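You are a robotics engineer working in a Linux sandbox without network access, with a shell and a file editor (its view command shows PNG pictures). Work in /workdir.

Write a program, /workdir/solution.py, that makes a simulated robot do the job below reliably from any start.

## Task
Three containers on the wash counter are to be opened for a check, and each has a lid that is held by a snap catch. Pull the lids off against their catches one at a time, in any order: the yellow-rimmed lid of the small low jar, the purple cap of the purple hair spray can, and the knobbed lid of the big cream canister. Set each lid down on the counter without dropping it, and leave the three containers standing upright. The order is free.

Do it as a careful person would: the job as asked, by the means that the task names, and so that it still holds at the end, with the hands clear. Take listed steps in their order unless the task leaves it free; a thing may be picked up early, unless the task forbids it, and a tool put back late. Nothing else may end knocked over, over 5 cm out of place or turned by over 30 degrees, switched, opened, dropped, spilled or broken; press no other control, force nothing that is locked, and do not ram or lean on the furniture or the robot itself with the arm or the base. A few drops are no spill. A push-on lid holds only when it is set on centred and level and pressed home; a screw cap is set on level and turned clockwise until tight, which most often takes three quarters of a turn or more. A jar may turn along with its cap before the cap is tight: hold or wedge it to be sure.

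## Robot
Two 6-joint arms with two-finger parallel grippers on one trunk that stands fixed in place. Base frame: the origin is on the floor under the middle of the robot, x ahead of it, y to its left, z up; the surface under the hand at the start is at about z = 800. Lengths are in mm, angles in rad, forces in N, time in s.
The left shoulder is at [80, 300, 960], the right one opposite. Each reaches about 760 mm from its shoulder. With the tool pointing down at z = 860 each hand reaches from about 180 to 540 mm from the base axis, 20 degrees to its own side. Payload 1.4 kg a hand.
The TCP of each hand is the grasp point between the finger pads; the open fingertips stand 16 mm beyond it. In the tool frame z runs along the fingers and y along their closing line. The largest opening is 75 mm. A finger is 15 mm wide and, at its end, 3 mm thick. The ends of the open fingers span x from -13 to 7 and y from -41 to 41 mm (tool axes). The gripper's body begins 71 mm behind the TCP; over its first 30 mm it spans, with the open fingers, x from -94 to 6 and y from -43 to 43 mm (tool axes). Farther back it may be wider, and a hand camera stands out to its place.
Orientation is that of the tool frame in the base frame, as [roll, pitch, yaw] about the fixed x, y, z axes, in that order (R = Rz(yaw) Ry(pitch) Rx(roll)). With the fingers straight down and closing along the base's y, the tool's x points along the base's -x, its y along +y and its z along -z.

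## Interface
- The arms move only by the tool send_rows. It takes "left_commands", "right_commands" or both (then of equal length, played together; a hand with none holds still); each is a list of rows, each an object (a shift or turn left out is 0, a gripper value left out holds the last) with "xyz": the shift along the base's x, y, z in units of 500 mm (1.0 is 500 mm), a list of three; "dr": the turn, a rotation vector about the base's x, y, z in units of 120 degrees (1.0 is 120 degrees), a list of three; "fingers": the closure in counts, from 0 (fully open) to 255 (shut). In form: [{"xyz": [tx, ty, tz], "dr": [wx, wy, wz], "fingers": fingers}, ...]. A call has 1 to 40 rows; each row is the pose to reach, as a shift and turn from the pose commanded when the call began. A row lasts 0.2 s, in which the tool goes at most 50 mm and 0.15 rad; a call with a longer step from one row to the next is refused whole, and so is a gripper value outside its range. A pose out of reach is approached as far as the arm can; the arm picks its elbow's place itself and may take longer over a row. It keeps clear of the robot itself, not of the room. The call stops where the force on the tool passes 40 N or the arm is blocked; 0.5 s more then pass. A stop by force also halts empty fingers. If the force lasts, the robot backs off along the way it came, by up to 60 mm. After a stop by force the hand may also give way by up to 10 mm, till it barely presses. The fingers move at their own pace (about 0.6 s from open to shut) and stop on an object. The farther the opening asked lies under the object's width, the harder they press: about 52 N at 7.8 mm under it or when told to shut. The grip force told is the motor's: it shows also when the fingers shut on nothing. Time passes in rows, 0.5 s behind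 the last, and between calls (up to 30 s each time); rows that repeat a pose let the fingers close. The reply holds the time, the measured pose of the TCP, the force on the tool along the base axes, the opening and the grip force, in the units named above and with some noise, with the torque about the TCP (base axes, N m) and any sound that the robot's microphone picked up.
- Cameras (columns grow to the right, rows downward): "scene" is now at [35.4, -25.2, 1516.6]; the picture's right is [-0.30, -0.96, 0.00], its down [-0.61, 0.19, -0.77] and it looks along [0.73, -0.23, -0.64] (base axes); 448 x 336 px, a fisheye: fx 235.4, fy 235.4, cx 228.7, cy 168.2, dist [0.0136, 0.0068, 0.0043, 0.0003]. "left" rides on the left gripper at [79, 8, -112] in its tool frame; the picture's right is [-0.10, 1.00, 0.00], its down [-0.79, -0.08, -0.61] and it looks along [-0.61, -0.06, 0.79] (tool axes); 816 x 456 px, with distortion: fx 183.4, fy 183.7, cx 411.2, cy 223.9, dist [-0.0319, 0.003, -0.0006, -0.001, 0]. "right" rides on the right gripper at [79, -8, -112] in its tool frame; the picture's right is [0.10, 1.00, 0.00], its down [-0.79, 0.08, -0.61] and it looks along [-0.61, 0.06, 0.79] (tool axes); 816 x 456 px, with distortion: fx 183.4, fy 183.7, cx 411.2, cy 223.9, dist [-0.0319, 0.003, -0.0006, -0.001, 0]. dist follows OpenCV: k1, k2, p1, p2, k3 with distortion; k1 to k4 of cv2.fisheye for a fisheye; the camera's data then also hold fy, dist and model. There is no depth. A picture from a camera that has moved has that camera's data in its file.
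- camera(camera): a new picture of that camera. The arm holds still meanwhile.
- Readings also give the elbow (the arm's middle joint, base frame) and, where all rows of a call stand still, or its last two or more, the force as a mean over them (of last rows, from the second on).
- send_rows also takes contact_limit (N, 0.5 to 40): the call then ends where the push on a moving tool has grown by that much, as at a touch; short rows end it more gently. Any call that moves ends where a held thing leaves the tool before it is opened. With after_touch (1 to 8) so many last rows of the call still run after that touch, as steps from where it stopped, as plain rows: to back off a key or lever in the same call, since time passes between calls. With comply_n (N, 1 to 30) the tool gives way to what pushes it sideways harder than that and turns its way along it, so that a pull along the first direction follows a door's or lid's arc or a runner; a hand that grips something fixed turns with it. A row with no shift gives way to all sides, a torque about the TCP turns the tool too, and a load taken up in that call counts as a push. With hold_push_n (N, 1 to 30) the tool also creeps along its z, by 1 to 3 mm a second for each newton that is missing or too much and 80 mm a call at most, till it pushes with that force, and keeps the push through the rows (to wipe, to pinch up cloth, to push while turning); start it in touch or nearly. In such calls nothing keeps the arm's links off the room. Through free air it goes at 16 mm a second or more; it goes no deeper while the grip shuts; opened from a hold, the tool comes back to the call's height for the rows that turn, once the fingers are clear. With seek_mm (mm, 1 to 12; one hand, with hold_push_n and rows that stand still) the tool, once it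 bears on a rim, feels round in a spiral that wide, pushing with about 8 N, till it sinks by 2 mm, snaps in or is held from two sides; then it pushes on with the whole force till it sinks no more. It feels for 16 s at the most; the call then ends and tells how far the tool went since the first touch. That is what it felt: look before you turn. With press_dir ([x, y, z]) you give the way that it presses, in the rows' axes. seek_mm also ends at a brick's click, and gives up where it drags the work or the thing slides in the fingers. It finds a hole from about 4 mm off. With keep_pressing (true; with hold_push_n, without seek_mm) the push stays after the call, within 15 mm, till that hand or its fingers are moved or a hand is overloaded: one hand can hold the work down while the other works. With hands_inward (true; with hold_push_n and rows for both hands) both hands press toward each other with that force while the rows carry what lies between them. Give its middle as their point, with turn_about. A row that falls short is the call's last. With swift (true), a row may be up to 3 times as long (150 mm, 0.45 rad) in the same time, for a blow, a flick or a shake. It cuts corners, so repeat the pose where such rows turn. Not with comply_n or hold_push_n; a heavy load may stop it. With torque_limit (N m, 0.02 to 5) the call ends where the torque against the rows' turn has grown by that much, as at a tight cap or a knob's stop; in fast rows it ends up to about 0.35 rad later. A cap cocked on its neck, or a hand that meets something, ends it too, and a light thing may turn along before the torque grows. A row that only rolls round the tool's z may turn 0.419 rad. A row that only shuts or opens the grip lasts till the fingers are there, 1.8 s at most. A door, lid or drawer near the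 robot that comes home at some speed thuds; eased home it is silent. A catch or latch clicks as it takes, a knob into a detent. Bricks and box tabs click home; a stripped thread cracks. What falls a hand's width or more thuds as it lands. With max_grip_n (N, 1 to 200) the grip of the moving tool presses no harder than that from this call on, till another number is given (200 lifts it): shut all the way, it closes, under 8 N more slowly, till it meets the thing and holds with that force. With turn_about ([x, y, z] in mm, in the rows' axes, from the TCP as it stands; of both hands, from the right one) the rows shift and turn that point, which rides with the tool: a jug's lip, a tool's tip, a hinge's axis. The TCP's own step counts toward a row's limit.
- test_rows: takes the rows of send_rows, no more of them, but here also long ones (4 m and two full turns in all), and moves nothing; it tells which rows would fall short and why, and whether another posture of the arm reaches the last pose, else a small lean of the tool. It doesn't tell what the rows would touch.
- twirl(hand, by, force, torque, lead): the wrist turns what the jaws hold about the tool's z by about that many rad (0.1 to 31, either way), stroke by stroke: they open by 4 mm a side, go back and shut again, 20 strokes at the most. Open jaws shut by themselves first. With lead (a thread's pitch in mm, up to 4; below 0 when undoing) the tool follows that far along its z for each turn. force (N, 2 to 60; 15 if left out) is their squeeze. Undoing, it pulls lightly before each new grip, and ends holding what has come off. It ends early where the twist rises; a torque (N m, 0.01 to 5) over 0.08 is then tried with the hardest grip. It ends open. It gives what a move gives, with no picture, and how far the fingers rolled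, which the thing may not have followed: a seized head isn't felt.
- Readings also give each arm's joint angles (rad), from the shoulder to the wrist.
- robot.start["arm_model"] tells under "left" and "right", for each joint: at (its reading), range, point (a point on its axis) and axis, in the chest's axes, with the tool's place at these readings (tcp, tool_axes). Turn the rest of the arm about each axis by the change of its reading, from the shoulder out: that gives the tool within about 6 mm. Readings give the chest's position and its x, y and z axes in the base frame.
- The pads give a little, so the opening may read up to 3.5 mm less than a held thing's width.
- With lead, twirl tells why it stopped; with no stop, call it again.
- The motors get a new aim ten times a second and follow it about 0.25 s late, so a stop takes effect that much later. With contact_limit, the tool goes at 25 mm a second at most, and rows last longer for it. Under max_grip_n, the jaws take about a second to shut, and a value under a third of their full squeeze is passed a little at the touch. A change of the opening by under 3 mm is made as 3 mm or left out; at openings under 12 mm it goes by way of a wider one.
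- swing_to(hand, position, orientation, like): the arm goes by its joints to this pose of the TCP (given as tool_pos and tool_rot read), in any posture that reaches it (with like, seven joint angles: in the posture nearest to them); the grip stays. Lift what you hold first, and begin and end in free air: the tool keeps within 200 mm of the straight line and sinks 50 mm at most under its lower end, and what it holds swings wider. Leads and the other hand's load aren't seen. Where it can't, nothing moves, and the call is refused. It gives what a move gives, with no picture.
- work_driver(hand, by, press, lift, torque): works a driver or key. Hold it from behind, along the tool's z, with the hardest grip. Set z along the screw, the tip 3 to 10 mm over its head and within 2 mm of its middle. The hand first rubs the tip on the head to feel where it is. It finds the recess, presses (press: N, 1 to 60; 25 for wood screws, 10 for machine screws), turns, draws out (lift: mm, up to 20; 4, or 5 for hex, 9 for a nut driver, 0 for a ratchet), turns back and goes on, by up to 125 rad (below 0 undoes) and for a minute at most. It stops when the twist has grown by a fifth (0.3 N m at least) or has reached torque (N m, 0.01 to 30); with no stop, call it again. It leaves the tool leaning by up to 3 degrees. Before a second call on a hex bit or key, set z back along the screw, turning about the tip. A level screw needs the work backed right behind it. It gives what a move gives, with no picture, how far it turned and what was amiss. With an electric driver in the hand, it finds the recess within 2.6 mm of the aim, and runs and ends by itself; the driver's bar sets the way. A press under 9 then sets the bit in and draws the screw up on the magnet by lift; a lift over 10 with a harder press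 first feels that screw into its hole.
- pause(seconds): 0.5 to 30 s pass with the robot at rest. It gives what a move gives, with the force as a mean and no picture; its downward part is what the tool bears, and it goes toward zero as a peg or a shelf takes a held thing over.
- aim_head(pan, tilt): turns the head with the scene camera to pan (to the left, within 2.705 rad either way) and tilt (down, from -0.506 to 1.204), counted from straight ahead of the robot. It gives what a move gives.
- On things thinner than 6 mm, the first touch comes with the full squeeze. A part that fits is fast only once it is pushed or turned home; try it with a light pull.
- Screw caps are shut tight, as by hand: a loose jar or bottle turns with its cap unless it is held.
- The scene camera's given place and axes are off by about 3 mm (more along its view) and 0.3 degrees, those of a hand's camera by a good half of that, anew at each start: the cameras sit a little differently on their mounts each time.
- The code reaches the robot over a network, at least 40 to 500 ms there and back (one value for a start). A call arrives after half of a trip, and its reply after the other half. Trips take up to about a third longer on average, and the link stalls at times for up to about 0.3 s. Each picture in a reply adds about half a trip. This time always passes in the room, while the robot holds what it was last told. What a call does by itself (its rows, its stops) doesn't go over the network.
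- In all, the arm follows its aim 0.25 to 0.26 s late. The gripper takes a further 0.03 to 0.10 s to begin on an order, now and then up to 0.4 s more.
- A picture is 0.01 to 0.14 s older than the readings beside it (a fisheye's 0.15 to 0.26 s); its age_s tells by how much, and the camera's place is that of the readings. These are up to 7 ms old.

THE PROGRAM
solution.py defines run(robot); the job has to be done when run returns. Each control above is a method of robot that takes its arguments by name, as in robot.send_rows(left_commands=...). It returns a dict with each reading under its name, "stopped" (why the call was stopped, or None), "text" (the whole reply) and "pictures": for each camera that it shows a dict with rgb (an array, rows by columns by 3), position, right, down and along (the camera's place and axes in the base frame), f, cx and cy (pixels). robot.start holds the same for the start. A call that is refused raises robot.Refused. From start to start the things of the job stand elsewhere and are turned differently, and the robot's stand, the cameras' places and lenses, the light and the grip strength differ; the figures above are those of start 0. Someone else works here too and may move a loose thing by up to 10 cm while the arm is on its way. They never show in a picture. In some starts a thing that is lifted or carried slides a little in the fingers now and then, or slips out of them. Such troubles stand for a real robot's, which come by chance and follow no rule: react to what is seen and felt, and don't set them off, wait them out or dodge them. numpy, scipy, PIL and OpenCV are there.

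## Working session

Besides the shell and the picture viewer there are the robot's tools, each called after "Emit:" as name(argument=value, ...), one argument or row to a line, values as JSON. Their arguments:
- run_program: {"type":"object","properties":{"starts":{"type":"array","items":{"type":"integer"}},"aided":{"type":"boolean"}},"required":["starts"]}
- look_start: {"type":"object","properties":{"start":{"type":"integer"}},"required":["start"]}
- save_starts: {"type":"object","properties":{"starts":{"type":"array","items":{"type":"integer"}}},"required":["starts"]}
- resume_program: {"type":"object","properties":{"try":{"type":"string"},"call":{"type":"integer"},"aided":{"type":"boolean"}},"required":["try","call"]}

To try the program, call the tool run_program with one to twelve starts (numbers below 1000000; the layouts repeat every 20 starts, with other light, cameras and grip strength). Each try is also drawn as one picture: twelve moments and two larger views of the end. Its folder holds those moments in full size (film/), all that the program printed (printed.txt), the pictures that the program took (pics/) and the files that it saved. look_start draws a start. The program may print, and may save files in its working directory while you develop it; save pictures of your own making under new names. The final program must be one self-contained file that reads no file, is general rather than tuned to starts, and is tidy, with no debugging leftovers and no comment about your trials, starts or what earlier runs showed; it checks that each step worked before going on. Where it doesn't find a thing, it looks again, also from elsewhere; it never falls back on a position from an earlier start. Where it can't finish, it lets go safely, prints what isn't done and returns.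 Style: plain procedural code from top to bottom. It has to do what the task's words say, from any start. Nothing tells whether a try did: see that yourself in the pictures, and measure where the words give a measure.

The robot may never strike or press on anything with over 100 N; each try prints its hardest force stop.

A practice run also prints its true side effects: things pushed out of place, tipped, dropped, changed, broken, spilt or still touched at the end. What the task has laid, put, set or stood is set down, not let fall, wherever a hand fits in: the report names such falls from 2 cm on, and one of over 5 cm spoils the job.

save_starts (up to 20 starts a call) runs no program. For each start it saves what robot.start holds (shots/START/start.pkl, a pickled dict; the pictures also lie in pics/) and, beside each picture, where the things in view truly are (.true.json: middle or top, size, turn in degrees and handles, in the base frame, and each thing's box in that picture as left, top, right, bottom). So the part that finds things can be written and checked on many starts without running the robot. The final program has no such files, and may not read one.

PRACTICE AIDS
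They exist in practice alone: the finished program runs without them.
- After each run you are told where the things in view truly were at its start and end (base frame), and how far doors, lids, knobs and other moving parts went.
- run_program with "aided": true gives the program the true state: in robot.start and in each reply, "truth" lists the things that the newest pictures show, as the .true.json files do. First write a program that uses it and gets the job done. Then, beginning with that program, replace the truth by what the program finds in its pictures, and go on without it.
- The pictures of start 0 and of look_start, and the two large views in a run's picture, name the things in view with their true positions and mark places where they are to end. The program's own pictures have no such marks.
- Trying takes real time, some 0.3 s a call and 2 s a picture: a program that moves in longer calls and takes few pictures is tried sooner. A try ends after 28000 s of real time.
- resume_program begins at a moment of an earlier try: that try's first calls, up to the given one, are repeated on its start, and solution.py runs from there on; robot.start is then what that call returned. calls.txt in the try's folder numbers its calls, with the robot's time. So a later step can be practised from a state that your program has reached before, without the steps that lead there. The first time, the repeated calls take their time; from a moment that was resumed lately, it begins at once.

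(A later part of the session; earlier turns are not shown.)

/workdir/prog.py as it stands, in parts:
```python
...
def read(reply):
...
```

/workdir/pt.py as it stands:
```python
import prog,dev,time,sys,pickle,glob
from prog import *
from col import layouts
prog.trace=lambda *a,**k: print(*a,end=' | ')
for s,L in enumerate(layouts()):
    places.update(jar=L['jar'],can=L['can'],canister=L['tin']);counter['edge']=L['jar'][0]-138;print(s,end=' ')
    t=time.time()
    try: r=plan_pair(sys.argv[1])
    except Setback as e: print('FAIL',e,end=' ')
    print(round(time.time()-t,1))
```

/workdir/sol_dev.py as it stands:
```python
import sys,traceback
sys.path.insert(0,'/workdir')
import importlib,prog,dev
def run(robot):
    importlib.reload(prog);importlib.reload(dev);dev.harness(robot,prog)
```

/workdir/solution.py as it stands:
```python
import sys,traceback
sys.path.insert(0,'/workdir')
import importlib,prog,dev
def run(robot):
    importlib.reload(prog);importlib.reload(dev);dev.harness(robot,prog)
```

```bash
cd /workdir && cat p2.py
```

```text
def best_change(picture, shape, expected, doubt, contrast, widths):
    """Searches round an expected pose for the change that gives the most contrast across a thing's outline.

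    A change is a shift along x, y, z and a lean about x, y; `doubt` is its covariance.
    """
    points, normals = outline(picture, shape, expected)
    spokes = points @ expected[:3, :3].T
    random = np.random.default_rng(0)
    centre, spread = np.zeros(5), 2 * doubt
    for count, width in zip((3000, 800, 800, 800), widths):
        trials = random.multivariate_normal(centre, spread, count)
        swung = np.cross(np.c_[trials[:, 3:], np.zeros(count)][:, None], spokes)
        pixels = project(picture, expected[:3, 3] + trials[:, None, :3] + spokes + swung)
        score = contrast(pixels - width * normals, pixels + width * normals).mean(1)
        best = trials[np.argsort(0.004 * (trials @ np.linalg.inv(doubt) * trials).sum(1) - score)[:15]]
        centre, spread = best.mean(0), np.cov(best.T) + doubt / 60
    DBG['score'] = score.max()
    return centre


def range_by_lid(picture, expected, change, left_over):
    """Corrects the distance of the canister's small knob by the outline of the wide lid under it."""
    rgb = np.log(balanced(picture, expected[:2, 3], 90) + 0.05)
    knob = changed(expected, change)
    ray = np.r_[knob[:3, 3] - picture['position'], 0, 0]
    ray /= np.linalg.norm(ray)

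    def contrast(inside, outside):
        step = sample(rgb, inside) - sample(rgb, outside)
        return np.tanh(4 * np.abs(step[..., 1]) + 8 * np.abs(step[..., 0] - step[..., 2]))

    doubt = np.diag([0.5, 0.5, 0.5, 0.06, 0.06]) ** 2 + 12 ** 2 * np.outer(ray, ray)
    farther = best_change(picture, CANISTER_LID, knob, doubt, contrast, (2.5, 2, 1.5, 1.5))
    DBG['lid'] = farther
    gain = left_over @ ray / (ray @ left_over @ ray + 1)
    return change + gain * (farther @ ray), left_over - np.outer(gain, ray @ left_over)


def fit_outline(picture, shape, expected, doubt):
    """Fits a lid's coloured part to a hand camera's picture.

    Returns the change from the expected pose, its covariance and the share of the outline that was found.
    """
    rgb = balanced(picture, expected[:2, 3], 90)
    colour = tint(rgb, shape['colour'])
    whiten = np.linalg.inv(np.linalg.cholesky(doubt))

    def contrast(inside, outside):
        return sample(colour, inside) - sample(colour, outside)

    def misses(change):
        return ((project(picture, apply(changed(expected, change), points)) - found) * normals).sum(1)[valid]

    def costs(change):
        scaled = misses(change) / (0.3 * reach)
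        return np.r_[0.5 * np.sign(scaled) * np.sqrt(np.log1p(scaled ** 2)), whiten @ change]

    centre = best_change(picture, shape, expected, doubt, contrast, (5, 4, 3, 3))
    for reach in (7, 4, 3, 2, 2):
        pose = changed(expected, centre)
        points, normals = outline(picture, shape, pose)
        found, valid = edges(rgb, colour, project(picture, apply(pose, points)), normals, reach)
        fit = least_squares(costs, centre, x_scale=np.sqrt(np.diag(doubt)))
        centre = fit.x
    DBG['fit'] = (project(picture, apply(changed(expected, centre), points)), found, valid, normals)
    return centre, np.linalg.inv(fit.jac.T @ fit.jac), (np.abs(misses(centre)) < 1).sum() / len(points)


def changed(pose, change):
    result = spin([change[3], change[4], 0]) @ pose
    result[:3, 3] = pose[:3, 3] + change[:3]
    return result


def look(robot, hand, shape, expected, doubt):
    """Finds a lid with a hand's camera, corrects the arm's joint errors by it and returns its pose, or None."""
    arm, picture = arms[hand], dict(robot.camera(camera=hand)['pictures'][hand])
    correction = tool(hand) @ np.linalg.inv(tool_at(hand, arm['q'] - arm['error']))
    picture['position'] = apply(correction, picture['position'])
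    for axis in ('right', 'down', 'along'):
        picture[axis] = correction[:3, :3] @ picture[axis]

    def seen_with(error):
        pose = tool(hand) @ np.linalg.inv(tool_at(hand, arm['q'] + error)) @ expected
        lean = np.cross(expected[:3, 2], pose[:3, 2])
        return np.r_[pose[:3, 3] - expected[:3, 3], lean[:2]]

    effect = np.array([seen_with(error) / 1e-4 for error in 1e-4 * np.eye(6)]).T
    arm_doubt = arm['doubt'] + np.diag(JOINT_DOUBT / 5) ** 2
    total = effect @ arm_doubt @ effect.T + np.diag(doubt) ** 2
    change, left_over, share = fit_outline(picture, shape, expected, total)
    if shape is SHAPES['canister']:
        change, left_over = range_by_lid(picture, expected, change, left_over)
    surprise = np.sqrt(change @ np.linalg.solve(total, change))
    trace('look', hand, job['name'], change[:3], np.degrees(change[3:]), f'share {share:.2f} surprise {surprise:.1f}', picture=picture)
    if share < 0.27 or surprise > 5.5:
        return None
    gain = arm_doubt @ effect.T @ np.linalg.inv(total)
    in_hand = np.linalg.inv(tool(hand)) @ changed(expected, change)
    for key in ('q', 'aim', 'error'):
        arm[key] = arm[key] + gain @ change
    arm['doubt'] = arm_doubt - gain @ (total - left_over) @ gain.T
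    return tool(hand) @ in_hand


def search(picture, shape, height, around=(0, 0), nearest=0, farthest=1000):
    """Looks for a lid at a given height and within a range of distances. Returns its x, y and a score."""
    rgb = balanced(picture, (520, 0), 250)
    colour = tint(rgb, shape['colour'])
    grid = plane(np.arange(180, 800, 2.0), np.arange(-560, 560, 2.0), height)
    patches = cv2.dilate((sample(colour, project(picture, grid)) > 0.45).astype(np.uint8), np.ones((3, 3)))
    best = None, 0
    for column, row, width, length, area in cv2.connectedComponentsWithStats(patches)[2][1:]:
        if not 30 < area < 4000:
            continue
        cells = grid[row:row + length, column:column + width].reshape(-1, 3)
        points, normals = outline(picture, shape, shift(*cells.mean(0)))
        pixels = project(picture, cells[:, None] + points)
        normals *= 6.5 * picture['f'] / np.linalg.norm(cells[0] - picture['position'])
        contrast = sample(colour, pixels - normals) - sample(colour, pixels + normals)
        if shape['colour'] == 'brown':   # unlike other brown things, the knob is ringed by its light lid
            contrast -= 0.18 + np.clip(0.8 - sample(rgb[..., 1], pixels + 1.6 * normals), 0, 1)
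        score = contrast.mean(1) - (0 if 'label' in shape else contrast.std(1))
        distance = np.linalg.norm(cells[:, :2] - around, axis=1)
        score[(distance < nearest) | (distance > farthest)] = 0
        if score.max() > best[1]:
            best = cells[score > 0.95 * score.max(), :2].mean(0), score.max()
    return best


def map_counter(picture):
    """For a grid of spots, the distance to the nearest thing that isn't bare counter."""
    grid = plane(np.arange(150, 800, 5.0), np.arange(-600, 600, 5.0), COUNTER)
    rgb = cv2.GaussianBlur(sample(balanced(picture, (520, 0), 250), project(picture, grid)), (0, 0), 1)
    r, g, b = np.moveaxis(np.log(rgb + 0.02), -1, 0)
    steep = np.hypot(*np.gradient(g))
    bare = (np.abs(g + 0.1) < 0.6) & (np.abs((r + b) / 2 - g) < 0.065) & (b - r < 0.16) & (steep < 0.06)
    room = 5 * cv2.distanceTransform(np.pad(bare, 1).astype(np.uint8), cv2.DIST_L2, 5)[1:-1, 1:-1]
    edge = grid[np.argmax(bare[:, 70:170].mean(1) > 0.5), 0, 0]
    counter.update(spots=grid[..., :2].reshape(-1, 2), room=room.ravel(), edge=edge)
    DBG['map'] = rgb, bare
    trace('edge', edge)


def survey(picture, names=tuple(SHAPES)):
    """Updates the places of the closed containers from a picture. Returns how far each one that it shows has moved."""
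    moved = {}
    for name in names:
        if name not in unlatched and name != job['held']:
            place, score = search(picture, SHAPES[name], COUNTER + SHAPES[name]['height'])
            trace('survey', name, place, round(float(score), 2))
            if score > 0.35:
                moved[name] = np.linalg.norm(place - places.setdefault(name, place))
                if moved[name] > 6:
                    places[name] = place
    return moved


def stands_open(picture, name):
    """Whether a head picture shows an open container upright near its place. The place is updated."""
    rgb, span = balanced(picture, (520, 0), 250), np.arange(-110, 111, 3.0)
    light = np.log(rgb[..., :2].sum(2) + 0.05) + (3 * tint(rgb, 'purple') if name == 'jar' else 0)
    cells = plane(places[name][0] + span, places[name][1] + span, COUNTER).reshape(-1, 3)
    points, normals = outline(picture, OPENED[name], shift(*places[name], COUNTER))
    pixels = project(picture, cells[:, None] + points)
    contrast = np.tanh(5 * (sample(light, pixels + 2 * normals) - sample(light, pixels - normals)))
    distance = np.linalg.norm(cells[:, :2] - places[name], axis=1)
    score = contrast.mean(1) - contrast.std(1) / 2 - distance / 1000
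    best = np.argmax(score)
    trace('open', name, cells[best, :2] - places[name], score[best].round(2))
    if score[best] > 0.28 and distance[best] > 25:
        places[name] = cells[best, :2]
    return score[best] > 0.18


# ------------------------------------------------------------------ motion

def read(reply):
    for hand in SIDE:
        pose = shift(*reply[hand + '_tool_pos'])
        pose[:3, :3] = Rotation.from_euler('xyz', reply[hand + '_tool_rot']).as_matrix()
        q = inverse(hand, pose)
        arm = arms.setdefault(hand, dict(aim=q, error=np.zeros(6), doubt=np.diag(JOINT_DOUBT ** 2), load=None))
        arm.update(q=q + arm['error'], gap=reply[hand + '_finger_gap'])
    heard = re.findall('pop|snap', ' '.join(re.findall('heard.*', reply['text'])))
    if heard:
        (unlatched.add if heard[-1] == 'pop' else unlatched.discard)(job['name'])
    return reply


def tool_at(hand, q):
    return forward(hand, q)[-1]


def tool(hand):
    return tool_at(hand, arms[hand]['q'])


def jacobian(hand):
    """The tool's shift and turn per radian of each joint."""
    moves = [difference(tool(hand), tool_at(hand, arms[hand]['q'] + change)) for change in 1e-4 * np.eye(6)]
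    return np.reshape(moves, (6, 6)).T / 1e-4


def play(robot, paths, opening=None, **options):
    """Sends each hand's joint angles as rows of tool poses."""
    for first in range(0, len(next(iter(paths.values()))), 40):
        commands, ends = {}, {}
        for hand, path in paths.items():
            error, rows = arms[hand]['error'], commands.setdefault(hand + '_commands', [])
            start = tool_at(hand, arms[hand]['aim'] - error)
            for q in path[first:first + 40]:
                ends[hand] = np.clip(q - error, JOINT_MIN + 0.01, JOINT_MAX - 0.01) + error
                step, rotation = difference(start, tool_at(hand, ends[hand] - error))
                rows.append({'xyz': (step / 500).tolist(), 'dr': (rotation / np.radians(120)).tolist()})
                if opening is not None:
                    rows[-1]['fingers'] = int(round(255 * (1 - opening / 75)))
        reply = read(robot.send_rows(**commands, **options))
        fell_short = 'out of reach' in reply['text']
        for hand in paths:
            arms[hand]['aim'] = arms[hand]['q'] if reply['stopped'] or fell_short else ends[hand]
        if reply['stopped']:
            raise Setback(reply['stopped'])
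        if fell_short:
            return


def rows_along(hand, q_at, step):
    """Samples q_at(0..1), easing in and out, so that the tool goes no farther than `step` in a row."""
    count = 1
    while True:
        path = [q_at(share) for share in (1 - np.cos(np.linspace(0, np.pi, count + 1))) / 2]
        moves = [difference(tool_at(hand, a), tool_at(hand, b)) for a, b in zip(path, path[1:])]
        worst = max(max(np.linalg.norm(shifted), 330 * np.linalg.norm(turned)) for shifted, turned in moves) / step
        if worst <= 1:
            return path[1:]
        if count > 400:
            raise Setback('the ' + hand + ' arm cannot follow its path')
        count = max(count + 1, int(count * worst))


def joint_rows(hand, start, end, step):
    return rows_along(hand, lambda share: start + share * (end - start), step)


def steer(robot, hand, aim, step=15):
    path = joint_rows(hand, arms[hand]['aim'], aim, step)
    play(robot, {hand: path + path[-1:]})


def slide(robot, hand, goal, step=18):
    """Moves the tool along a straight line, leading each joint by what its friction will hold back."""
    arm, start = arms[hand], tool(hand)
    shifted, turned = difference(start, goal)
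    lead = arm['aim'] - arm['q']
    needed = inverse(hand, goal) - arm['q']
    new_lead = np.where(np.abs(needed) > 0.004, JOINT_FRICTION * np.sign(needed), np.clip(lead, -0.01, 0.01))

    def q_at(share):
        pose = spin(share * turned) @ start
        pose[:3, 3] = start[:3, 3] + share * shifted
        return inverse(hand, pose) + lead + min(1, 3 * share) * (new_lead - lead)

    path = rows_along(hand, q_at, step)
    play(robot, {hand: path + path[-1:]})


def settle(robot, hand, goal, within):
    """Corrects the command until the tool rests at the goal despite friction. Returns the distance left.

    Shoulder and elbow stick and then jump by some millimetres, so the other joints make up small errors.
    """
    arm, smooth, weights = arms[hand], [0, 3, 4, 5], np.repeat([1, 40], 3)
    for _ in range(10):
        off = np.concatenate(difference(tool(hand), goal))
        if np.linalg.norm(off[:3]) < within and np.linalg.norm(off[3:]) < 0.03:
            break
        effect, missing = jacobian(hand), np.zeros(6)
        missing[smooth] = np.linalg.lstsq(weights[:, None] * effect[:, smooth], weights * off, rcond=None)[0]
        rest = off - effect @ missing
        if np.linalg.norm(rest[:3]) > 0.8 * within or np.linalg.norm(rest[3:]) > 0.025:
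            missing = inverse(hand, goal) - arm['q']
        lead = arm['aim'] - arm['q']
        reverses = (missing * lead < 0) & (np.abs(missing) > 0.002)
        lead = np.where(reverses, 0.3 * JOINT_FRICTION * np.sign(missing), np.clip(lead, -0.035, 0.035))
        steer(robot, hand, arm['q'] + missing + lead)
    return np.linalg.norm(tool(hand)[:3, 3] - goal[:3, 3])


def lead_for(hand, force, point):
    """How far the command has to lead the soft joints for the tool to exert a force at a point."""
    return np.r_[force, np.cross(point - tool(hand)[:3, 3], force)] @ jacobian(hand) / JOINT_STIFFNESS


def ease_off(robot, hand):
    arm = arms[hand]
    steer(robot, hand, arm['q'] + np.clip(arm['aim'] - arm['q'], -JOINT_FRICTION, JOINT_FRICTION))


def grip(robot, hand, opening, force=200):
    play(robot, {hand: [arms[hand]['aim']] * 4}, opening, max_grip_n=force)


def holds(hand, width):
    return width - 4.5 < arms[hand]['gap'] < width + 2


# ---------------------------------------------------------------- planning

def tool_spheres(hand):
    spheres, load = hand_spheres(hand, round(arms[hand]['gap'])), arms[hand]['load']
    if load is None:
        return spheres
    name, pose = load
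    radius, depth = SHAPES[name]['radius'], SHAPES[name]['depth']
    angles = np.linspace(0, 2 * np.pi, 16, endpoint=False)
    rim = apply(pose, [((radius - 5) * np.cos(a), (radius - 5) * np.sin(a), 5 - depth) for a in angles])
    return np.vstack([spheres, np.c_[rim, np.full(len(rim), 5)]])


def body_of(hand):
    return arm_spheres(hand, arms[hand]['q'], tool_spheres(hand))


def obstacles(ignore=None):
    """Upright cylinders (x, y, radius, top): the robot's trunk, the containers and the lids laid down."""
    things = [(0, 0, 120, 1600)]
    for name, place in places.items():
        if name != ignore:
            things.append((*place, SHAPES[name]['radius'], COUNTER + SHAPES[name]['top']))
            if name not in unlatched:
                things.append((*place, 12, COUNTER + SHAPES[name]['height'] + 8))
    for name, place in laid.items():
        things.append((*place, SHAPES[name]['radius'], COUNTER + SHAPES[name]['depth'] + 12))
    return things


def clearance(spheres, ignore=None):
    """The least distance to the things on the counter, to the basin behind them and to the robot's stand."""
    x, _, z, radius = spheres.T
    basin = np.maximum(counter['edge'] + 330 - x, z - COUNTER - 125) - radius
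    stand = np.maximum(x - 160, z - 862) - radius
    return min([basin.min(), stand.min()] + [gap_to_cylinder(spheres, *thing) for thing in obstacles(ignore)])


def route(hand, goal):
    """Way points in joint space that keep clear of everything, as far as the start and the goal do.

    The longer the search takes, the smaller the share of that room that it asks for.
    """
    spheres, other, start = tool_spheres(hand), body_of(OTHER[hand]), arms[hand]['q']

    def room_at(q):
        body = arm_spheres(hand, q, spheres)
        return np.array([clearance(body), (body[:, 2] - body[:, 3]).min() - COUNTER, gap_between(body, other)])

    ends = [(q, room_at(q) - 3) for q in (start, goal)]

    def is_clear(a, b, share):
        for q in np.linspace(a, b, int(np.abs(b - a).max() / 0.03) + 2):
            needed = np.min([room + 60 * np.abs(q - end).max() for end, room in ends], axis=0)
            if np.any(room_at(q) < np.minimum(needed, share * np.minimum(needed, 35))):
                return False
        return True

    if is_clear(start, goal, 1):
        return [goal]
    random = np.random.default_rng(0)
    trees, found = [[[start]], [[goal]]], []
    for attempt in range(1500):
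        if found and attempt > 100:
            break
        share, via = np.clip(1.2 * 0.997 ** attempt, 0.25, 1), start + random.random() * (goal - start)
        if attempt % 2:
            via += random.normal(0, 0.15 + attempt / 2000, 6)
        else:
            above = shift(*random.normal((0, 0, 90), 45))
            via = inverse(hand, above @ tool_at(hand, (start, via, goal)[attempt % 3]))
        via = np.clip(via, JOINT_MIN + 0.1, JOINT_MAX - 0.1)
        if room_at(via).min() < 35 * share:
            continue
        links = []
        for tree in trees:
            nearest = min(tree, key=lambda path: np.linalg.norm(path[-1] - via))
            link = next((path for path in (tree[0], nearest) if is_clear(path[-1], via, share)), None)
            if link:
                links.append(link)
                tree.append(link + [via])
        if len(links) == 2:
            found.append(links[0] + [via] + links[1][::-1])
    if not found:
        raise Setback('no free way for the ' + hand + ' arm')
    best = min(found, key=lambda path: np.linalg.norm(np.diff(path, axis=0) * [1, 1, 1, 0.5, 0.5, 0.3], axis=1).sum())
    trace('route', attempt, len(found), [tool_at(hand, q)[:3, 3].round().tolist() for q in best])
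    return best[1:]


def travel(robot, hand, goal, step=42):
    stops = [arms[hand]['aim']] + route(hand, inverse(hand, goal))
    path = [q for a, b in zip(stops, stops[1:]) for q in joint_rows(hand, a, b, step)]
    play(robot, {hand: path + path[-1:]})
    if np.abs(stops[-1] - arms[hand]['q']).max() > 0.1:
        raise Setback('the ' + hand + ' arm did not arrive')


def parked(hand):
    return grasp((290, 390 * SIDE[hand], 1010), 20 * SIDE[hand], 35, (0, 0))


def upright(name, place):
    return shift(*place, COUNTER + SHAPES[name]['height'])


def on_container(name, lid):
    return lid[2, 3] > COUNTER + SHAPES[name]['height'] - 20


def tipped(place, heading, angle):
    """The jar's pose when it is tipped over the edge of its foot towards a heading."""
    edge = turn('z', np.radians(heading)) @ shift(SHAPES['jar']['body_width'] / 2, 0, -SHAPES['jar']['height'])
    return upright('jar', place) @ edge @ turn('y', np.radians(angle)) @ np.linalg.inv(edge)


def stations(point, heading, tilt, pad, steps):
    """The tool poses, in a thing's frame, by which a hand closes in: so far back and up from its hold, then there."""
    hold, way = grasp(point, heading, tilt, pad), turn('z', np.radians(heading))[:3, 0]
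    return [shift(*(up * UP - back * way)) @ hold for back, up in steps] + [hold]


def assess(hand, ignore, way, things, margin, lift=0):
    """Rates a hand's way to a thing in each of the given poses; None if it is out of reach or too narrow."""
    poses = [thing @ station for thing in things for station in way] + [things[-1] @ shift(0, 0, lift) @ way[-1]]
    postures = postures_for(hand, poses)
    if postures is None:
        return None
    halfway = (postures[len(way) - 1] + postures[-2]) / 2
    bodies = [arm_spheres(hand, q, hand_spheres(hand, 75)) for q in [halfway] + postures]
    room = min(clearance(body, ignore) for body in bodies)
    if room < margin:
        return None
    return dict(hand=hand, way=way, room=room, strain=np.abs(postures[-1][4:]).sum(), bodies=bodies[-len(way) - 1:-1])


def plan_lift(name, lid):
    """The hand and its way to a lid that one hand can take."""
    ignore, options = name if on_container(name, lid) else None, []
    pad, tilts = {'canister': ((-1, 8.5), (45, 35, 55, 65)), 'can': ((-1, 7), (40, 25)), 'jar': ((0, 12), (25, 32))}[name]
    for hand, tilt, heading in product(SIDE, tilts, range(-90, 91, 10)):
        pull = assess(hand, ignore, stations((0, 0, 0), heading, tilt, pad, [(60, 55), (27, 15)]), [lid], 6, 60)
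        if pull:
            options.append((min(pull['room'], 50) - 15 * pull['strain'] - abs(tilt - tilts[0]) / 2, pull))
    if not options:
        raise Setback('the lid of the ' + name + ' is out of reach')
    return max(options, key=lambda option: option[0])[1]


def plan_pair(name, margin=12):
    """The holding hand, the pulling hand and the nearest place at which both fit round a container."""
    radius, best = SHAPES[name]['radius'], None
    for aside in sorted(product(range(-225, 1, 25), range(-300, 301, 25)), key=np.linalg.norm):
        place = places[name] + aside
        if best and best[0] > 30 - np.linalg.norm(aside) / 8:
            break
        path = np.c_[np.linspace(places[name], place, 9), np.tile([COUNTER, radius], (9, 1))]
        if any(aside) and (place[0] < counter['edge'] + radius + 28 or clearance(path[1:], name) < margin):
            continue
        for hold, pull, bonus in (can_pairs if name == 'can' else jar_pairs)(place, margin):
            room = min(hold['room'], pull['room'])
            score = min(room, 30) - np.linalg.norm(aside) / 8
            rank = score + bonus + min(room, 60) / 5 - hold['strain'] - pull['strain']
            if best is None or rank > best[1]:
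                best = score, rank, hold, pull, place
    if best is None and margin > 4:
        return plan_pair(name, margin - 4)
    if best is None:
        raise Setback('the hands do not fit round the ' + name)
    trace('plan ' + name, best[2]['hand'], best[2]['heading'], best[2].get('swing'), 'aside', best[4] - places[name], 'pull', best[3]['heading'], best[3]['tilt'], f"apart {best[3]['apart']:.0f} room {best[2]['room']:.0f} {best[3]['room']:.0f}")
    return best[2:]


def can_pairs(place, margin):
    """Ways to hold the can from one side and pull its cap from the other; the holder may swing it on the way there."""
    thing = upright('can', place)
    for hand, heading in product(SIDE, range(60, 121, 10)):
        heading *= -SIDE[hand]
        pulls = []
        for offset, tilt in product((170, 180, 190), (28, 40, 53)):
            way = stations((0, 0, 0), heading + offset, tilt, (-1, 7), [(55, 50), (28, 20)])
            pull = assess(OTHER[hand], 'can', way, [thing], margin, 45)
            if pull:
                pulls.append(dict(pull, heading=heading + offset, tilt=tilt))
        for swing in range(0, 61, 10) if pulls else ():
            swung = turn('z', np.radians(swing * SIDE[hand]))
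            way = stations((0, 0, -66), heading, 78, (-1, 9), [(80, 35), (35, 6)])
            ends = [upright('can', end) @ swung for end in (places['can'], homes.get('can', places['can']))]
            hold = assess(hand, 'can', way, ends + [thing], margin)
            for pull in pulls if hold else ():
                apart = min(gap_between(hold['bodies'][-1], body) for body in pull['bodies'])
                if apart > 10:
                    yield dict(hold, swung=swung, heading=heading, swing=swing), dict(pull, apart=apart), apart - swing / 3


def jar_pairs(place, margin):
    """Ways to tip the jar by its lid and to take its body with the other hand from the raised side."""
    for hand, heading in product(SIDE, range(-90, 91, 10)):
        leaning = shift(0, 0, 3) @ tipped(place, heading, JAR_TIP)
        way = stations(JAR_PINCH, heading, 88, (-1, 9), [(85, -8), (44, 0)])
        hold = assess(hand, 'jar', way, [tipped(homes.get('jar', places['jar']), heading, JAR_TIP), leaning], margin)
        for offset, tilt in product((75, 90, 105), (18, 25, 32, 40)) if hold else ():
            across = heading + offset * SIDE[hand]
            way = stations((0, 0, 0), across, tilt, (0, 12), [(60, 50), (28, 8)])
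            pull = assess(OTHER[hand], 'jar', way, [upright('jar', places['jar']), leaning], margin, 35)
            if pull:
                apart = min(gap_between(pull['bodies'][-1], body) for body in hold['bodies'])
                if apart > margin / 2:
                    yield dict(hold, heading=heading), dict(pull, heading=across, tilt=tilt, apart=apart), 2 * apart


def low_parts(spheres):
    """Circles (x, y, radius) under those spheres that a lid on the counter would be in the way of."""
    return list(spheres[spheres[:, 2] - spheres[:, 3] < COUNTER + 70][:, [0, 1, 3]])


def working_space(name):
    """Circles on the counter that two hands will need for opening a container."""
    try:
        hold, pull, place = plan_pair(name)
    except Setback:
        return []
    path = [(x, y, SHAPES[name]['radius']) for x, y in np.linspace(places[name], place, 9)]
    return path + low_parts(np.vstack(hold['bodies'] + pull['bodies']))


def plan_spot(hand, keep_clear):
    """A bare spot for the carried lid, well away from the closed containers, and the tool pose that lays it there."""
    name, held = arms[hand]['load']
    shape, spots = SHAPES[name], counter['spots']
    spheres, beside = tool_spheres(hand), body_of(OTHER[hand])
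    pointing = np.arctan2(*np.cross(np.linalg.inv(held)[:3, 1], UP)[1::-1])
    cost = np.linalg.norm(spots - places[name], axis=1) / 2 - 3 * np.minimum(counter['room'] - shape['radius'], 40)
    for other in set(places) - unlatched:
        cost -= np.minimum(np.linalg.norm(spots - places[other], axis=1), 260)
    front = np.abs(spots[:, 0] - counter['edge'] - 122) < 112 - shape['radius']
    for margin, reserved in ((28, job['reserved']), (14, job['reserved']), (14, []), (6, [])):
        free = front & (counter['room'] > shape['radius'] + margin - 8)
        for x, y, radius in [thing[:3] for thing in obstacles()] + list(keep_clear) + reserved:
            free &= np.hypot(spots[:, 0] - x, spots[:, 1] - y) > radius + shape['radius'] + margin
        for spot, swing in product(spots[free][np.argsort(cost[free])][::3], (0, 0.5, -0.5)):
            azimuth = np.arctan2(spot[1] - 300 * SIDE[hand], spot[0] - 60)
            pose = shift(*spot, COUNTER + shape['depth']) @ turn('z', azimuth + swing - pointing) @ np.linalg.inv(held)
            postures = postures_for(hand, (pose, shift(0, 0, 45) @ pose, pose @ shift(0, 0, -70)))
            if postures:
                bodies = [arm_spheres(hand, q, spheres) for q in postures]
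                if min(min(clearance(body), gap_between(body, beside)) for body in bodies) > margin:
                    return spot, pose
    raise Setback('no free spot for the lid of the ' + name)
```

```bash
cd /workdir && cat p3.py
```

```text
# --------------------------------------------------------------- the steps

def picture_from(robot, view):
    """A picture from the head at a pan angle, or from a hand that is raised over the counter for it."""
    if view in SIDE:
        travel(robot, view, grasp((350, 220 * SIDE[view], 1030), -20 * SIDE[view], 15, (0, 0)))
        picture = robot.camera(camera=view)['pictures'][view]
        travel(robot, view, parked(view))
        return picture
    if view:
        read(robot.aim_head(pan=view, tilt=HEAD_TILT))
    picture = robot.camera(camera='scene')['pictures']['scene']
    if view:
        read(robot.aim_head(pan=0, tilt=HEAD_TILT))
    return picture


def find_lid(robot, name):
    """The pose of a lid on its container or on the counter. It is looked for from one view after another."""
    shape = SHAPES[name]
    ranges = [(shape['depth'], 2 * shape['radius'] - 5, 1000)]
    if name not in laid:
        ranges.insert(0, (shape['height'], 0, shape['radius']))
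    for view in (*HEAD_PANS, *SIDE):
        picture = picture_from(robot, view)
        if view == 0:
            map_counter(picture)
            for opened in laid:
                stands_open(picture, opened)
        if name in survey(picture, SHAPES if view == 0 else [name]):
            return upright(name, places[name])
        for height, nearest, farthest in ranges if name in unlatched else ():
            place, score = search(picture, LIDS[name], COUNTER + height, places[name], nearest, farthest)
            trace('lid', name, view, height, place, round(float(score), 2), laid.get(name))
            if score > 0.35:
                return shift(*place, COUNTER + height)
    raise Setback('the lid of the ' + name + ' is nowhere to be seen')


def close_in(robot, hand, shape, thing, way, doubt=(5, 5, 2, 0.015, 0.015)):
    """Brings an open hand to its hold on a thing, looking at each station. Returns the thing's pose."""
    travel(robot, hand, thing @ way[0])
    for moved, distance in survey(picture_from(robot, 0)).items():
        trace('moved', moved, round(distance))
        if distance > 15:
            raise Setback('the ' + moved + ' has been moved')
    for station, within in zip(way[1:], (3, 1.5)):
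        thing = look(robot, hand, shape, thing, doubt)
        if thing is None:
            raise Setback('the ' + hand + ' camera does not find the lid')
        slide(robot, hand, thing @ station)
        left = settle(robot, hand, thing @ station, within)
        trace('settled', hand, round(left, 1))
        if left > 6:
            raise Setback('something is in the way of the ' + hand + ' hand')
    return thing


def take(robot, hand, width):
    job['held'] = job['name']
    grip(robot, hand, 0)
    trace('take', hand, arms[hand]['gap'], picture='take')
    if not holds(hand, width):
        raise Setback(f"the {hand} fingers closed to {arms[hand]['gap']:.0f} mm instead of {width} mm")


def touch_down(robot, hand, pose):
    """Lowers what the hand holds until the counter stops it; `pose` is where that is expected."""
    slide(robot, hand, shift(0, 0, 14) @ pose, step=14)
    heights = [tool(hand)[2, 3]]
    for above in range(8, -44, -4):
        steer(robot, hand, inverse(hand, shift(0, 0, above) @ pose), step=6)
        heights.append(tool(hand)[2, 3])
        trace('down', above, round(heights[-1] - pose[2, 3], 1))
        if len(heights) > 3 and heights[-4] - heights[-1] < 3.5:
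            trace('landed', picture='landed')
            return
    raise Setback('no counter under the ' + hand + ' hand')


def carry(robot, hand, pose, lift=22):
    """Takes a held container low over the counter to where the tool has `pose`, and sets it down."""
    if np.abs(inverse(hand, pose) - arms[hand]['q']).max() > 0.06:
        slide(robot, hand, shift(0, 0, lift) @ tool(hand))
        trace('lifted', picture='lifted')
        slide(robot, hand, shift(0, 0, lift) @ pose)
        trace('carried', picture='carried')
        touch_down(robot, hand, pose)


def pull_off(robot, name, lid, puller, holder=None):
    """Pulls at a lid and then rocks it a little until its catch lets go, while the holder pulls the other way."""
    axis, edge, taken = lid[:3, 2], apply(lid, (0, 0, -SHAPES[name]['depth'])), tool(puller)
    rocked = shift(*edge) @ spin(0.01 * np.cross(taken[:3, 1], axis)) @ shift(*-edge) @ taken
    rock = {puller: (inverse(puller, rocked) - arms[puller]['q']) / 0.01, holder: 0}
    hands = [hand for hand in (puller, holder) if hand]
    rest = {hand: arms[hand]['aim'] for hand in hands}
    lead = {hand: lead_for(hand, axis if hand == puller else -axis, edge) for hand in hands}
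    most = {hand: 55 / np.linalg.norm(jacobian(hand)[:3] @ lead[hand]) for hand in hands}
    for force in range(1, 15):
        if name in unlatched or (tool(puller) - taken)[:3, 3] @ axis > 15:
            break
        sway = (-1) ** force * np.clip(0.025 * (force - 3), 0, 0.15)
        aims = {hand: rest[hand] + min(force, most[hand]) * lead[hand] + sway * rock[hand] for hand in hands}
        play(robot, {hand: list(np.linspace(arms[hand]['aim'], aims[hand], 6))[1:] + [aims[hand]] for hand in hands})
        trace('pull', force, 'rise', round((tool(puller) - taken)[:3, 3] @ axis, 1), picture='pull')
    if name in unlatched:
        slide(robot, puller, shift(*(SHAPES[name]['depth'] + 20) * axis) @ taken, step=12)
    rise = (tool(puller) - taken)[:3, 3] @ axis
    trace('off', round(rise, 1), picture='off')
    if name not in unlatched or rise < SHAPES[name]['depth'] + 4:
        play(robot, {hand: list(np.linspace(arms[hand]['aim'], rest[hand], 12)) for hand in hands})
        raise Setback('the lid of the ' + name + ' did not come off')
    arms[puller]['load'] = name, np.linalg.inv(taken) @ lid
    if holder:
        steer(robot, holder, rest[holder])


def lay_down(robot, hand, keep_clear=()):
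    name = arms[hand]['load'][0]
    survey(picture_from(robot, 0))
    spot, pose = plan_spot(hand, keep_clear)
    trace('spot', spot)
    travel(robot, hand, shift(0, 0, 45) @ pose, step=30)
    trace('above')
    touch_down(robot, hand, pose)
    if not holds(hand, SHAPES[name]['lid_width']):
        raise Setback('the lid of the ' + name + ' has slipped from the fingers')
    laid[name], arms[hand]['load'] = spot, None
    withdraw(robot, hand)


def withdraw(robot, hand):
    """Lays down the lid that a hand may still carry, lets go, draws the fingers out and parks the arm."""
    load = arms[hand]['load']
    if load and holds(hand, SHAPES[load[0]]['lid_width']):
        return lay_down(robot, hand)
    arms[hand]['load'] = None
    if np.linalg.norm(difference(tool(hand), parked(hand))[0]) > 40:
        ease_off(robot, hand)
        grip(robot, hand, 75)
        slide(robot, hand, tool(hand) @ shift(0, 0, -70))
        travel(robot, hand, parked(hand))


def clear_hand(robot, hand):
    for _ in range(3):
        try:
            return withdraw(robot, hand)
        except (Setback, robot.Refused) as trouble:
            print('Withdrawing the', hand, 'hand:', trouble)
            trace('SETBACK2', trouble, picture='setback')


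def swept(hand, pose):
    """Circles (x, y, radius) on the counter that a hand passes low over on its way to a pose and away from it."""
    ends = arms[hand]['q'], inverse(hand, pose), inverse(hand, pose @ shift(0, 0, -70))
    postures = np.vstack([np.linspace(a, b, 5) for a, b in zip(ends, ends[1:])])
    spheres = np.vstack([arm_spheres(hand, q, hand_spheres(hand, 75)) for q in postures])
    return low_parts(spheres) + [(*tool_at(hand, q)[:2, 3], 45) for q in postures]


def lift_lid(robot, name, lid):
    """Takes with one hand the lid of the heavy canister, or a lid that has come to lie loose, and lays it down."""
    pull = plan_lift(name, lid)
    doubt = (6, 6, 4, 0.08, 0.08) if name in unlatched else (5, 5, 2, 0.015, 0.015)
    lid = close_in(robot, pull['hand'], LIDS[name], lid, pull['way'], doubt)
    take(robot, pull['hand'], SHAPES[name]['lid_width'])
    pull_off(robot, name, lid, pull['hand'])
    lay_down(robot, pull['hand'])


def open_can(robot):
    hold, pull, place = plan_pair('can')
    holder, puller, shape = hold['hand'], pull['hand'], SHAPES['can']
    can = close_in(robot, holder, shape, upright('can', places['can']) @ hold['swung'], hold['way'])
    take(robot, holder, shape['body_width'])
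    held = np.linalg.inv(tool(holder)) @ can
    home = shift(*(homes.setdefault('can', places['can']) - places['can']), 0) @ tool(holder)
    try:
        carry(robot, holder, upright('can', place) @ np.linalg.inv(held))
        places['can'] = (tool(holder) @ held)[:2, 3]
        cap = close_in(robot, puller, shape, upright('can', places['can']), pull['way'])
        take(robot, puller, shape['lid_width'])
        pull_off(robot, 'can', cap, puller, holder)
        lay_down(robot, puller, swept(holder, home))
    finally:
        clear_hand(robot, puller)
        if holds(holder, shape['body_width']):
            carry(robot, holder, home)
            del homes['can']
        places['can'] = (tool(holder) @ held)[:2, 3]
        withdraw(robot, holder)


def stand_jar_up(robot, hand, heading, held):
    """Sets the tipped jar on its edge at its place and lets it swing upright in a light grip."""
    leaning = tipped(homes['jar'], heading, JAR_TIP)
    carry(robot, hand, leaning @ np.linalg.inv(held), 18)
    trace('home', picture='home')
    grip(robot, hand, 0, force=2)
    start = tool(hand)
    for angle in (25, 15, 5, 0):
        sunk = apply(tipped(homes['jar'], heading, angle), JAR_PINCH) - apply(leaning, JAR_PINCH)
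        slide(robot, hand, shift(*sunk) @ start)
        trace('right', angle, picture='right')
    for deeper in (8, 16, 24):
        if start[2, 3] - tool(hand)[2, 3] < 7:
            slide(robot, hand, shift(*(sunk - deeper * UP)) @ start)
            trace('right', -deeper, picture='right')
    places['jar'] = homes.pop('jar')


def open_jar(robot):
    hold, pull, place = plan_pair('jar')
    holder, puller, shape = hold['hand'], pull['hand'], SHAPES['jar']
    lid = close_in(robot, puller, shape, upright('jar', places['jar']), pull['way'])
    take(robot, puller, shape['lid_width'])
    held = np.linalg.inv(tool(puller)) @ lid
    home = shift(*(homes.setdefault('jar', places['jar']) - places['jar']), 0) @ tool(puller)
    leaning = shift(0, 0, 3) @ tipped(place, hold['heading'], JAR_TIP) @ np.linalg.inv(held)
    try:
        slide(robot, puller, shift(0, 0, 14) @ tool(puller))
        slide(robot, puller, shift(0, 0, 10) @ leaning)
        settle(robot, puller, leaning, 2.5)
        places['jar'] = place
        trace('tipped', picture='tipped')
        jar = close_in(robot, holder, shape, tool(puller) @ held, hold['way'], doubt=(4, 4, 4, 0.03, 0.03))
        take(robot, holder, shape['body_width'])
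        in_holder = np.linalg.inv(tool(holder)) @ jar
        pull_off(robot, 'jar', tool(puller) @ held, puller, holder)
    except Setback:
        clear_hand(robot, holder)
        if 'jar' in unlatched:
            arms[puller]['load'] = 'jar', held
        elif holds(puller, shape['lid_width']):
            carry(robot, puller, home)
            places['jar'] = homes.pop('jar')
        raise
    way_home = swept(holder, tipped(homes['jar'], hold['heading'], JAR_TIP) @ np.linalg.inv(in_holder))
    try:
        lay_down(robot, puller, way_home)
    finally:
        clear_hand(robot, puller)
        if holds(holder, shape['body_width']):
            stand_jar_up(robot, holder, hold['heading'], in_holder)
        withdraw(robot, holder)


def clear_hands(robot):
    """Brings both hands back empty after a setback, and forgets what was learnt about the joints' errors."""
    for hand in ('left', 'right', 'left'):
        clear_hand(robot, hand)
    for arm in arms.values():
        arm.update(q=arm['q'] - arm['error'], aim=arm['aim'] - arm['error'], error=np.zeros(6),
                   doubt=np.diag(JOINT_DOUBT ** 2))


def work_on(robot, name):
    """Does the next thing that a container needs. Returns whether its lid has been seen lying on the counter."""
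    job.update(name=name, held=None)
    lid = find_lid(robot, name)
    if name in laid:
        laid[name] = lid[:2, 3]
        return True
    later = {'jar', 'can'} & set(places) - unlatched - {name}
    job['reserved'] = [circle for other in later for circle in working_space(other)]
    if name == 'can' and on_container(name, lid):
        open_can(robot)
    elif name == 'jar' and name not in unlatched:
        open_jar(robot)
    else:
        lift_lid(robot, name, lid)
    return False


def report(robot, name, lid_seen):
    if lid_seen:
        print('The lid of the', name, 'is off and lies on the counter.')
    elif name in laid:
        print('Not confirmed: the lid of the', name, 'was laid down, but was not seen there afterwards.')
    elif name in unlatched:
        print('Not done: the lid of the', name, 'is loose, but has not been laid down.')
    else:
        print('Not done: the', name, 'is still closed.')
    if name in laid and not any(stands_open(picture_from(robot, pan), name) for pan in HEAD_PANS):
        print('Not confirmed: the open', name, 'is not seen standing upright.')
    if name in homes and np.linalg.norm(places[name] - homes[name]) > 35:
        print('Not done: the', name, 'has not been put back in its place.')


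def run(robot):
    for state in (arms, places, homes, unlatched, laid):
        state.clear()
    job.update(name=None, held=None)
    read(robot.start)
    read(robot.aim_head(pan=0, tilt=HEAD_TILT))
    picture = picture_from(robot, 0)
    map_counter(picture)
    survey(picture)
    try:
        for hand in SIDE:
            slide(robot, hand, shift(-20, 0, 100) @ tool(hand), step=40)
            travel(robot, hand, parked(hand))
    except (Setback, robot.Refused) as trouble:
        print('Raising the hands:', trouble)
        clear_hands(robot)

    done = set()
    for _, name, _ in product(range(ROUNDS), SHAPES, range(TRIES)):
        try:
            if name not in done and work_on(robot, name):
                done.add(name)
        except (Setback, robot.Refused) as trouble:
            print('Working on the ' + name + ':', trouble)
            trace('SETBACK', trouble, picture='setback')
            clear_hands(robot)

    for name in SHAPES:
        report(robot, name, name in done)


DBG = {}


def trace(*words, picture=None):
    pass
```

```bash
cd /workdir && cat p1.py p2.py p3.py > prog.py && (timeout 500 python pt.py jar > j1.txt 2>&1 &  timeout 500 python pt.py can > c1.txt 2>&1; wait); diff j0.txt j1.txt | head -50; diff c0.txt c1.txt | head -50; cat dev.py; cat faults.json
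```

```text
1,20c1,20
< 0 plan jar right 70 None aside [-25. -50.] pull -20 25 apart 12 room 41 34 | 2.7
< 1 plan jar left -60 None aside [-50.  50.] pull 30 25 apart 12 room 50 29 | 1.1
< 2 plan jar right 50 None aside [0. 0.] pull -40 25 apart 12 room 50 50 | 0.3
< 3 plan jar right 50 None aside [0. 0.] pull -40 25 apart 12 room 50 50 | 0.2
< 4 plan jar left -50 None aside [-50.  50.] pull 40 25 apart 12 room 26 31 | 2.7
< 5 plan jar right 40 None aside [-25. -50.] pull -35 25 apart 10 room 50 31 | 2.6
< 6 plan jar right 60 None aside [0. 0.] pull -30 32 apart 9 room 50 50 | 0.1
< 7 plan jar left -60 None aside [-50.  50.] pull 30 25 apart 12 room 50 29 | 1.5
< 8 plan jar left -50 None aside [-50.  50.] pull 40 25 apart 12 room 50 32 | 3.2
< 9 plan jar right 50 None aside [0. 0.] pull -40 25 apart 12 room 50 50 | 0.3
< 10 plan jar right 70 None aside [-25. -50.] pull -20 25 apart 12 room 41 33 | 2.7
< 11 plan jar right 70 None aside [-25. -25.] pull -35 32 apart 7 room 28 30 | 0.8
< 12 plan jar right 60 None aside [-25. -25.] pull -30 25 apart 12 room 47 27 | 1.4
< 13 plan jar right 60 None aside [0. 0.] pull -30 25 apart 12 room 50 49 | 0.1
< 14 plan jar left -70 None aside [-50.  50.] pull 35 18 apart 10 room 42 38 | 1.9
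< 15 plan jar right 60 None aside [-25. -50.] pull -15 25 apart 10 room 50 30 | 1.5
< 16 plan jar right 50 None aside [0. 0.] pull -40 25 apart 12 room 50 50 | 0.2
< 17 plan jar right 70 None aside [0. 0.] pull -20 25 apart 12 room 43 38 | 0.2
< 18 plan jar left -50 None aside [-50.  50.] pull 40 25 apart 12 room 40 32 | 1.7
< 19 plan jar left -50 None aside [-50.  50.] pull 40 25 apart 12 room 34 32 | 2.6
---
> 0 plan jar right 70 None aside [-25. -50.] pull -20 25 apart 12 room 41 34 | 4.0
> 1 plan jar left -60 None aside [-50.  50.] pull 30 25 apart 12 room 50 29 | 1.5
> 2 plan jar right 50 None aside [0. 0.] pull -40 25 apart 12 room 50 50 | 0.4
> 3 plan jar right 50 None aside [0. 0.] pull -40 25 apart 12 room 50 50 | 0.3
> 4 plan jar left -50 None aside [-50.  50.] pull 40 25 apart 12 room 26 31 | 3.8
> 5 plan jar right 40 None aside [-25. -50.] pull -35 25 apart 10 room 50 31 | 4.2
> 6 plan jar right 60 None aside [0. 0.] pull -30 32 apart 9 room 50 50 | 0.3
> 7 plan jar left -60 None aside [-50.  50.] pull 30 25 apart 12 room 50 29 | 2.7
> 8 plan jar left -50 None aside [-50.  50.] pull 40 25 apart 12 room 50 32 | 5.4
> 9 plan jar right 50 None aside [0. 0.] pull -40 25 apart 12 room 50 50 | 0.4
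> 10 plan jar right 70 None aside [-25. -50.] pull -20 25 apart 12 room 41 33 | 4.2
> 11 plan jar right 70 None aside [-25. -25.] pull -35 32 apart 7 room 28 30 | 1.3
> 12 plan jar right 60 None aside [-25. -25.] pull -30 25 apart 12 room 47 27 | 2.1
> 13 plan jar right 60 None aside [0. 0.] pull -30 25 apart 12 room 50 49 | 0.3
> 14 plan jar left -70 None aside [-50.  50.] pull 35 18 apart 10 room 42 38 | 2.9
> 15 plan jar right 60 None aside [-25. -50.] pull -15 25 apart 10 room 50 30 | 2.6
> 16 plan jar right 50 None aside [0. 0.] pull -40 25 apart 12 room 50 50 | 0.4
> 17 plan jar right 70 None aside [0. 0.] pull -20 25 apart 12 room 43 38 | 0.3
> 18 plan jar left -50 None aside [-50.  50.] pull 40 25 apart 12 room 40 32 | 2.7
> 19 plan jar left -50 None aside [-50.  50.] pull 40 25 apart 12 room 34 32 | 4.0
6c6
< 5 plan can left -80 10 aside [-50. -75.] pull 90 53 apart 16 room 48 43 | 1.9
---
> 5 plan can left -80 10 aside [-50. -75.] pull 90 53 apart 16 room 48 43 | 2.2
8c8
< 7 plan can left -90 10 aside [-75. -25.] pull 80 53 apart 16 room 50 50 | 0.7
---
> 7 plan can left -90 10 aside [-75. -25.] pull 80 53 apart 16 room 50 50 | 0.8
14c14
< 13 plan can right 100 40 aside [-75.  50.] pull 290 53 apart 16 room 32 50 | 1.5
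---
> 13 plan can right 100 40 aside [-75.  50.] pull 290 53 apart 16 room 32 50 | 1.6
16c16
< 15 plan can left -90 10 aside [-25. -25.] pull 80 53 apart 16 room 50 50 | 0.5
---
> 15 plan can left -90 10 aside [-25. -25.] pull 80 53 apart 16 room 50 50 | 0.6
18c18
< 17 plan can left -80 10 aside [-100. -100.] pull 90 53 apart 16 room 50 50 | 2.4
---
> 17 plan can left -80 10 aside [-100. -100.] pull 90 53 apart 16 room 50 50 | 2.9
20c20
< 19 plan can left -80 0 aside [0. 0.] pull 90 53 apart 16 room 50 41 | 0.1
---
> 19 plan can left -80 0 aside [0. 0.] pull 90 53 apart 16 room 50 41 | 0.2
import sys,pickle,numpy as np
np.set_printoptions(precision=1,suppress=True,linewidth=170)
class Spy:
    def __init__(s,robot):
        s.out=None;s.robot=robot;s.start=robot.start;s.Refused=robot.Refused;s.log=[('start',{},robot.start)];s.last=robot.start;s.truth=robot.start.get('truth')
    def __getattr__(s,name):
        f=getattr(s.robot,name)
        def call(**kw):
            r=f(**kw)
            if 'left_tool_pos' in r: s.last=r
            if r.get('truth') and r.get('pictures'): s.truth=r['truth']
            s.log.append((name,kw,r))
            extra=s.extra(r)
            if name not in('camera','test_rows') and (extra or r.get('stopped')): print('   #',len(s.log)-1,r.get('t'),name,[e[:150] for e in extra],file=getattr(s,'out',None))
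            return r
        return call
    def extra(s,r):
        return [l for l in r['text'].split('\n') if l.strip() and not l.startswith(('t:','left_','right_','chest','head pan','left joints','right joints'))]
    def show(s,h,tag=''):
        r=s.last
        print(f'[{len(s.log)-1}]',tag,h,np.array(r[h+'_tool_pos']),np.degrees(r[h+'_tool_rot']),'F',np.array(r[h+'_force']),'gap',r[h+'_finger_gap'],r[h+'_grip_force'])
    def things(s,T=None):
        out={}
        for t in T or s.truth:
            n={'body butter jar':'jar','hair spray can':'can','canister':'tin'}.get(t['name'])
            if t['name']=='lid': n='knob' if 'handles' in t else 'rim' if max(t['size'])>60 else 'cap'
            if n: out[n]=t
        return out
    def tr(s,*names):
        T=s.things();print('      truth',*[f"{n} {np.array(T[n]['centre'])} {T[n]['tilt']}°" for n in names if n in T])
    def save(s): pickle.dump(s.log,open('log.pkl','wb'))
def harness(robot,prog,order=None):
    import traceback,cv2,vt_draw
    spy=Spy(robot);lines=open('trace.txt','w');aided=bool(robot.start.get('truth'))
    import os,json
    start=os.getcwd().split('start')[-1].split('/')[0];count={}
    faults=[tuple(f) for f in json.load(open('/workdir/faults.json')).get(start,[])]
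    print('cwd',os.getcwd(),faults,file=lines)
    if ('blind',) in faults:
        real=prog.search
        prog.search=lambda p,*a: (None,0) if p['model']=='fisheye' and prog.job['name'] else real(p,*a)
    def trace(*w,picture=None):
        extra=''
        if isinstance(picture,str):
            if aided:
                spy.camera(camera='scene');T=spy.things()
                extra=' ~ '+' '.join(f"{n} {np.array(T[n]['centre']).astype(int).tolist()} {T[n]['tilt']}° y{T[n]['yaw']:.0f}" for n in T if n in spy.focus)
        elif picture is not None:
            cv2.imwrite(f'fit_{len(spy.log)-1:03d}.png',vt_draw.draw(picture,prog.DBG['fit'])[...,::-1])
        if w[0]=='plan jar': spy.focus=('jar','rim')
        if w[0]=='plan can': spy.focus=('can','cap')
        if w[0]=='look' and w[2]=='canister': spy.focus=('tin','knob')
        print(f'[{len(spy.log)-1}]',*w,extra,file=lines,flush=True)
        key=(prog.job['name'],w[0]);count[key]=count.get(key,0)+1
        if key+(count[key],) in faults:
            want=prog.SHAPES[key[0]]['lid_width' if w[0] in('off','above','tipped') else 'body_width']
            hands=[h for h in prog.SIDE if prog.holds(h,want)]
            hand=max(hands,key=lambda h:prog.tool(h)[2,3]) if w[0]=='off' else hands[0]
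            print('      FAULT',key,hand,file=lines)
            prog.grip(spy,hand,75)
            if w[0]=='off' and key[0] in prog.unlatched: prog.arms[hand]['load']=None
            raise prog.Setback('injected slip')
    spy.focus=();spy.out=lines;prog.trace=trace
    try: prog.run(spy)
    except Exception: print(traceback.format_exc()[-200:]);print(traceback.format_exc(),file=lines)
    finally: spy.save();lines.close()
{"1017":[["jar","above",1],["can","carried",2],["canister","off",1]],
 "1001":[["jar","tipped",1],["can","off",1],["canister","above",1]],
 "1004":[["jar","carried",1],["can","above",1]],
 "1005":[["jar","off",1],["can","carried",1]],
 "1003":[["blind"]]}
```

```bash
cd /workdir && python - <<'E'
import json
s=open('dev.py').read()
if "'sub'" not in s:
    s=s.replace("    if ('blind',) in faults:","""    subs=[f for f in faults if f[0]=='sub']
    if subs:
        src=open('/workdir/prog.py').read()
        for _,a,b in subs:
            assert a in src,a
            src=src.replace(a,b)
        exec(compile(src,'prog','exec'),prog.__dict__)
    if ('blind',) in faults:""")
    open('dev.py','w').write(s)
f=json.load(open('faults.json'))
tin=["sub","(45, 35, 55, 65)","(65,)"]
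jar=["sub","(18, 25, 32, 40)","(40,)"]
far=["sub","product(range(-225, 1, 25), range(-300, 301, 25)), key=np.linalg.norm)","[a for a in product(range(-225, 1, 25), range(-300, 301, 25)) if name=='jar' or np.linalg.norm(a)>200], key=np.linalg.norm)"]
for k in ('2002','2005','2013'): f[k]=[tin,jar,far]
json.dump(f,open('faults.json','w'))
E
cp sol_dev.py solution.py; cat tv.sh
```

```text
# tv.sh run [pattern]
grep -v -e survey -e '^  File' -e '^    *[a-z~^]' -e Traceback -e '^$' -e '\] down' runs/$1/trace.txt | grep -E "${2:-.}" | cut -c1-${3:-150}
```

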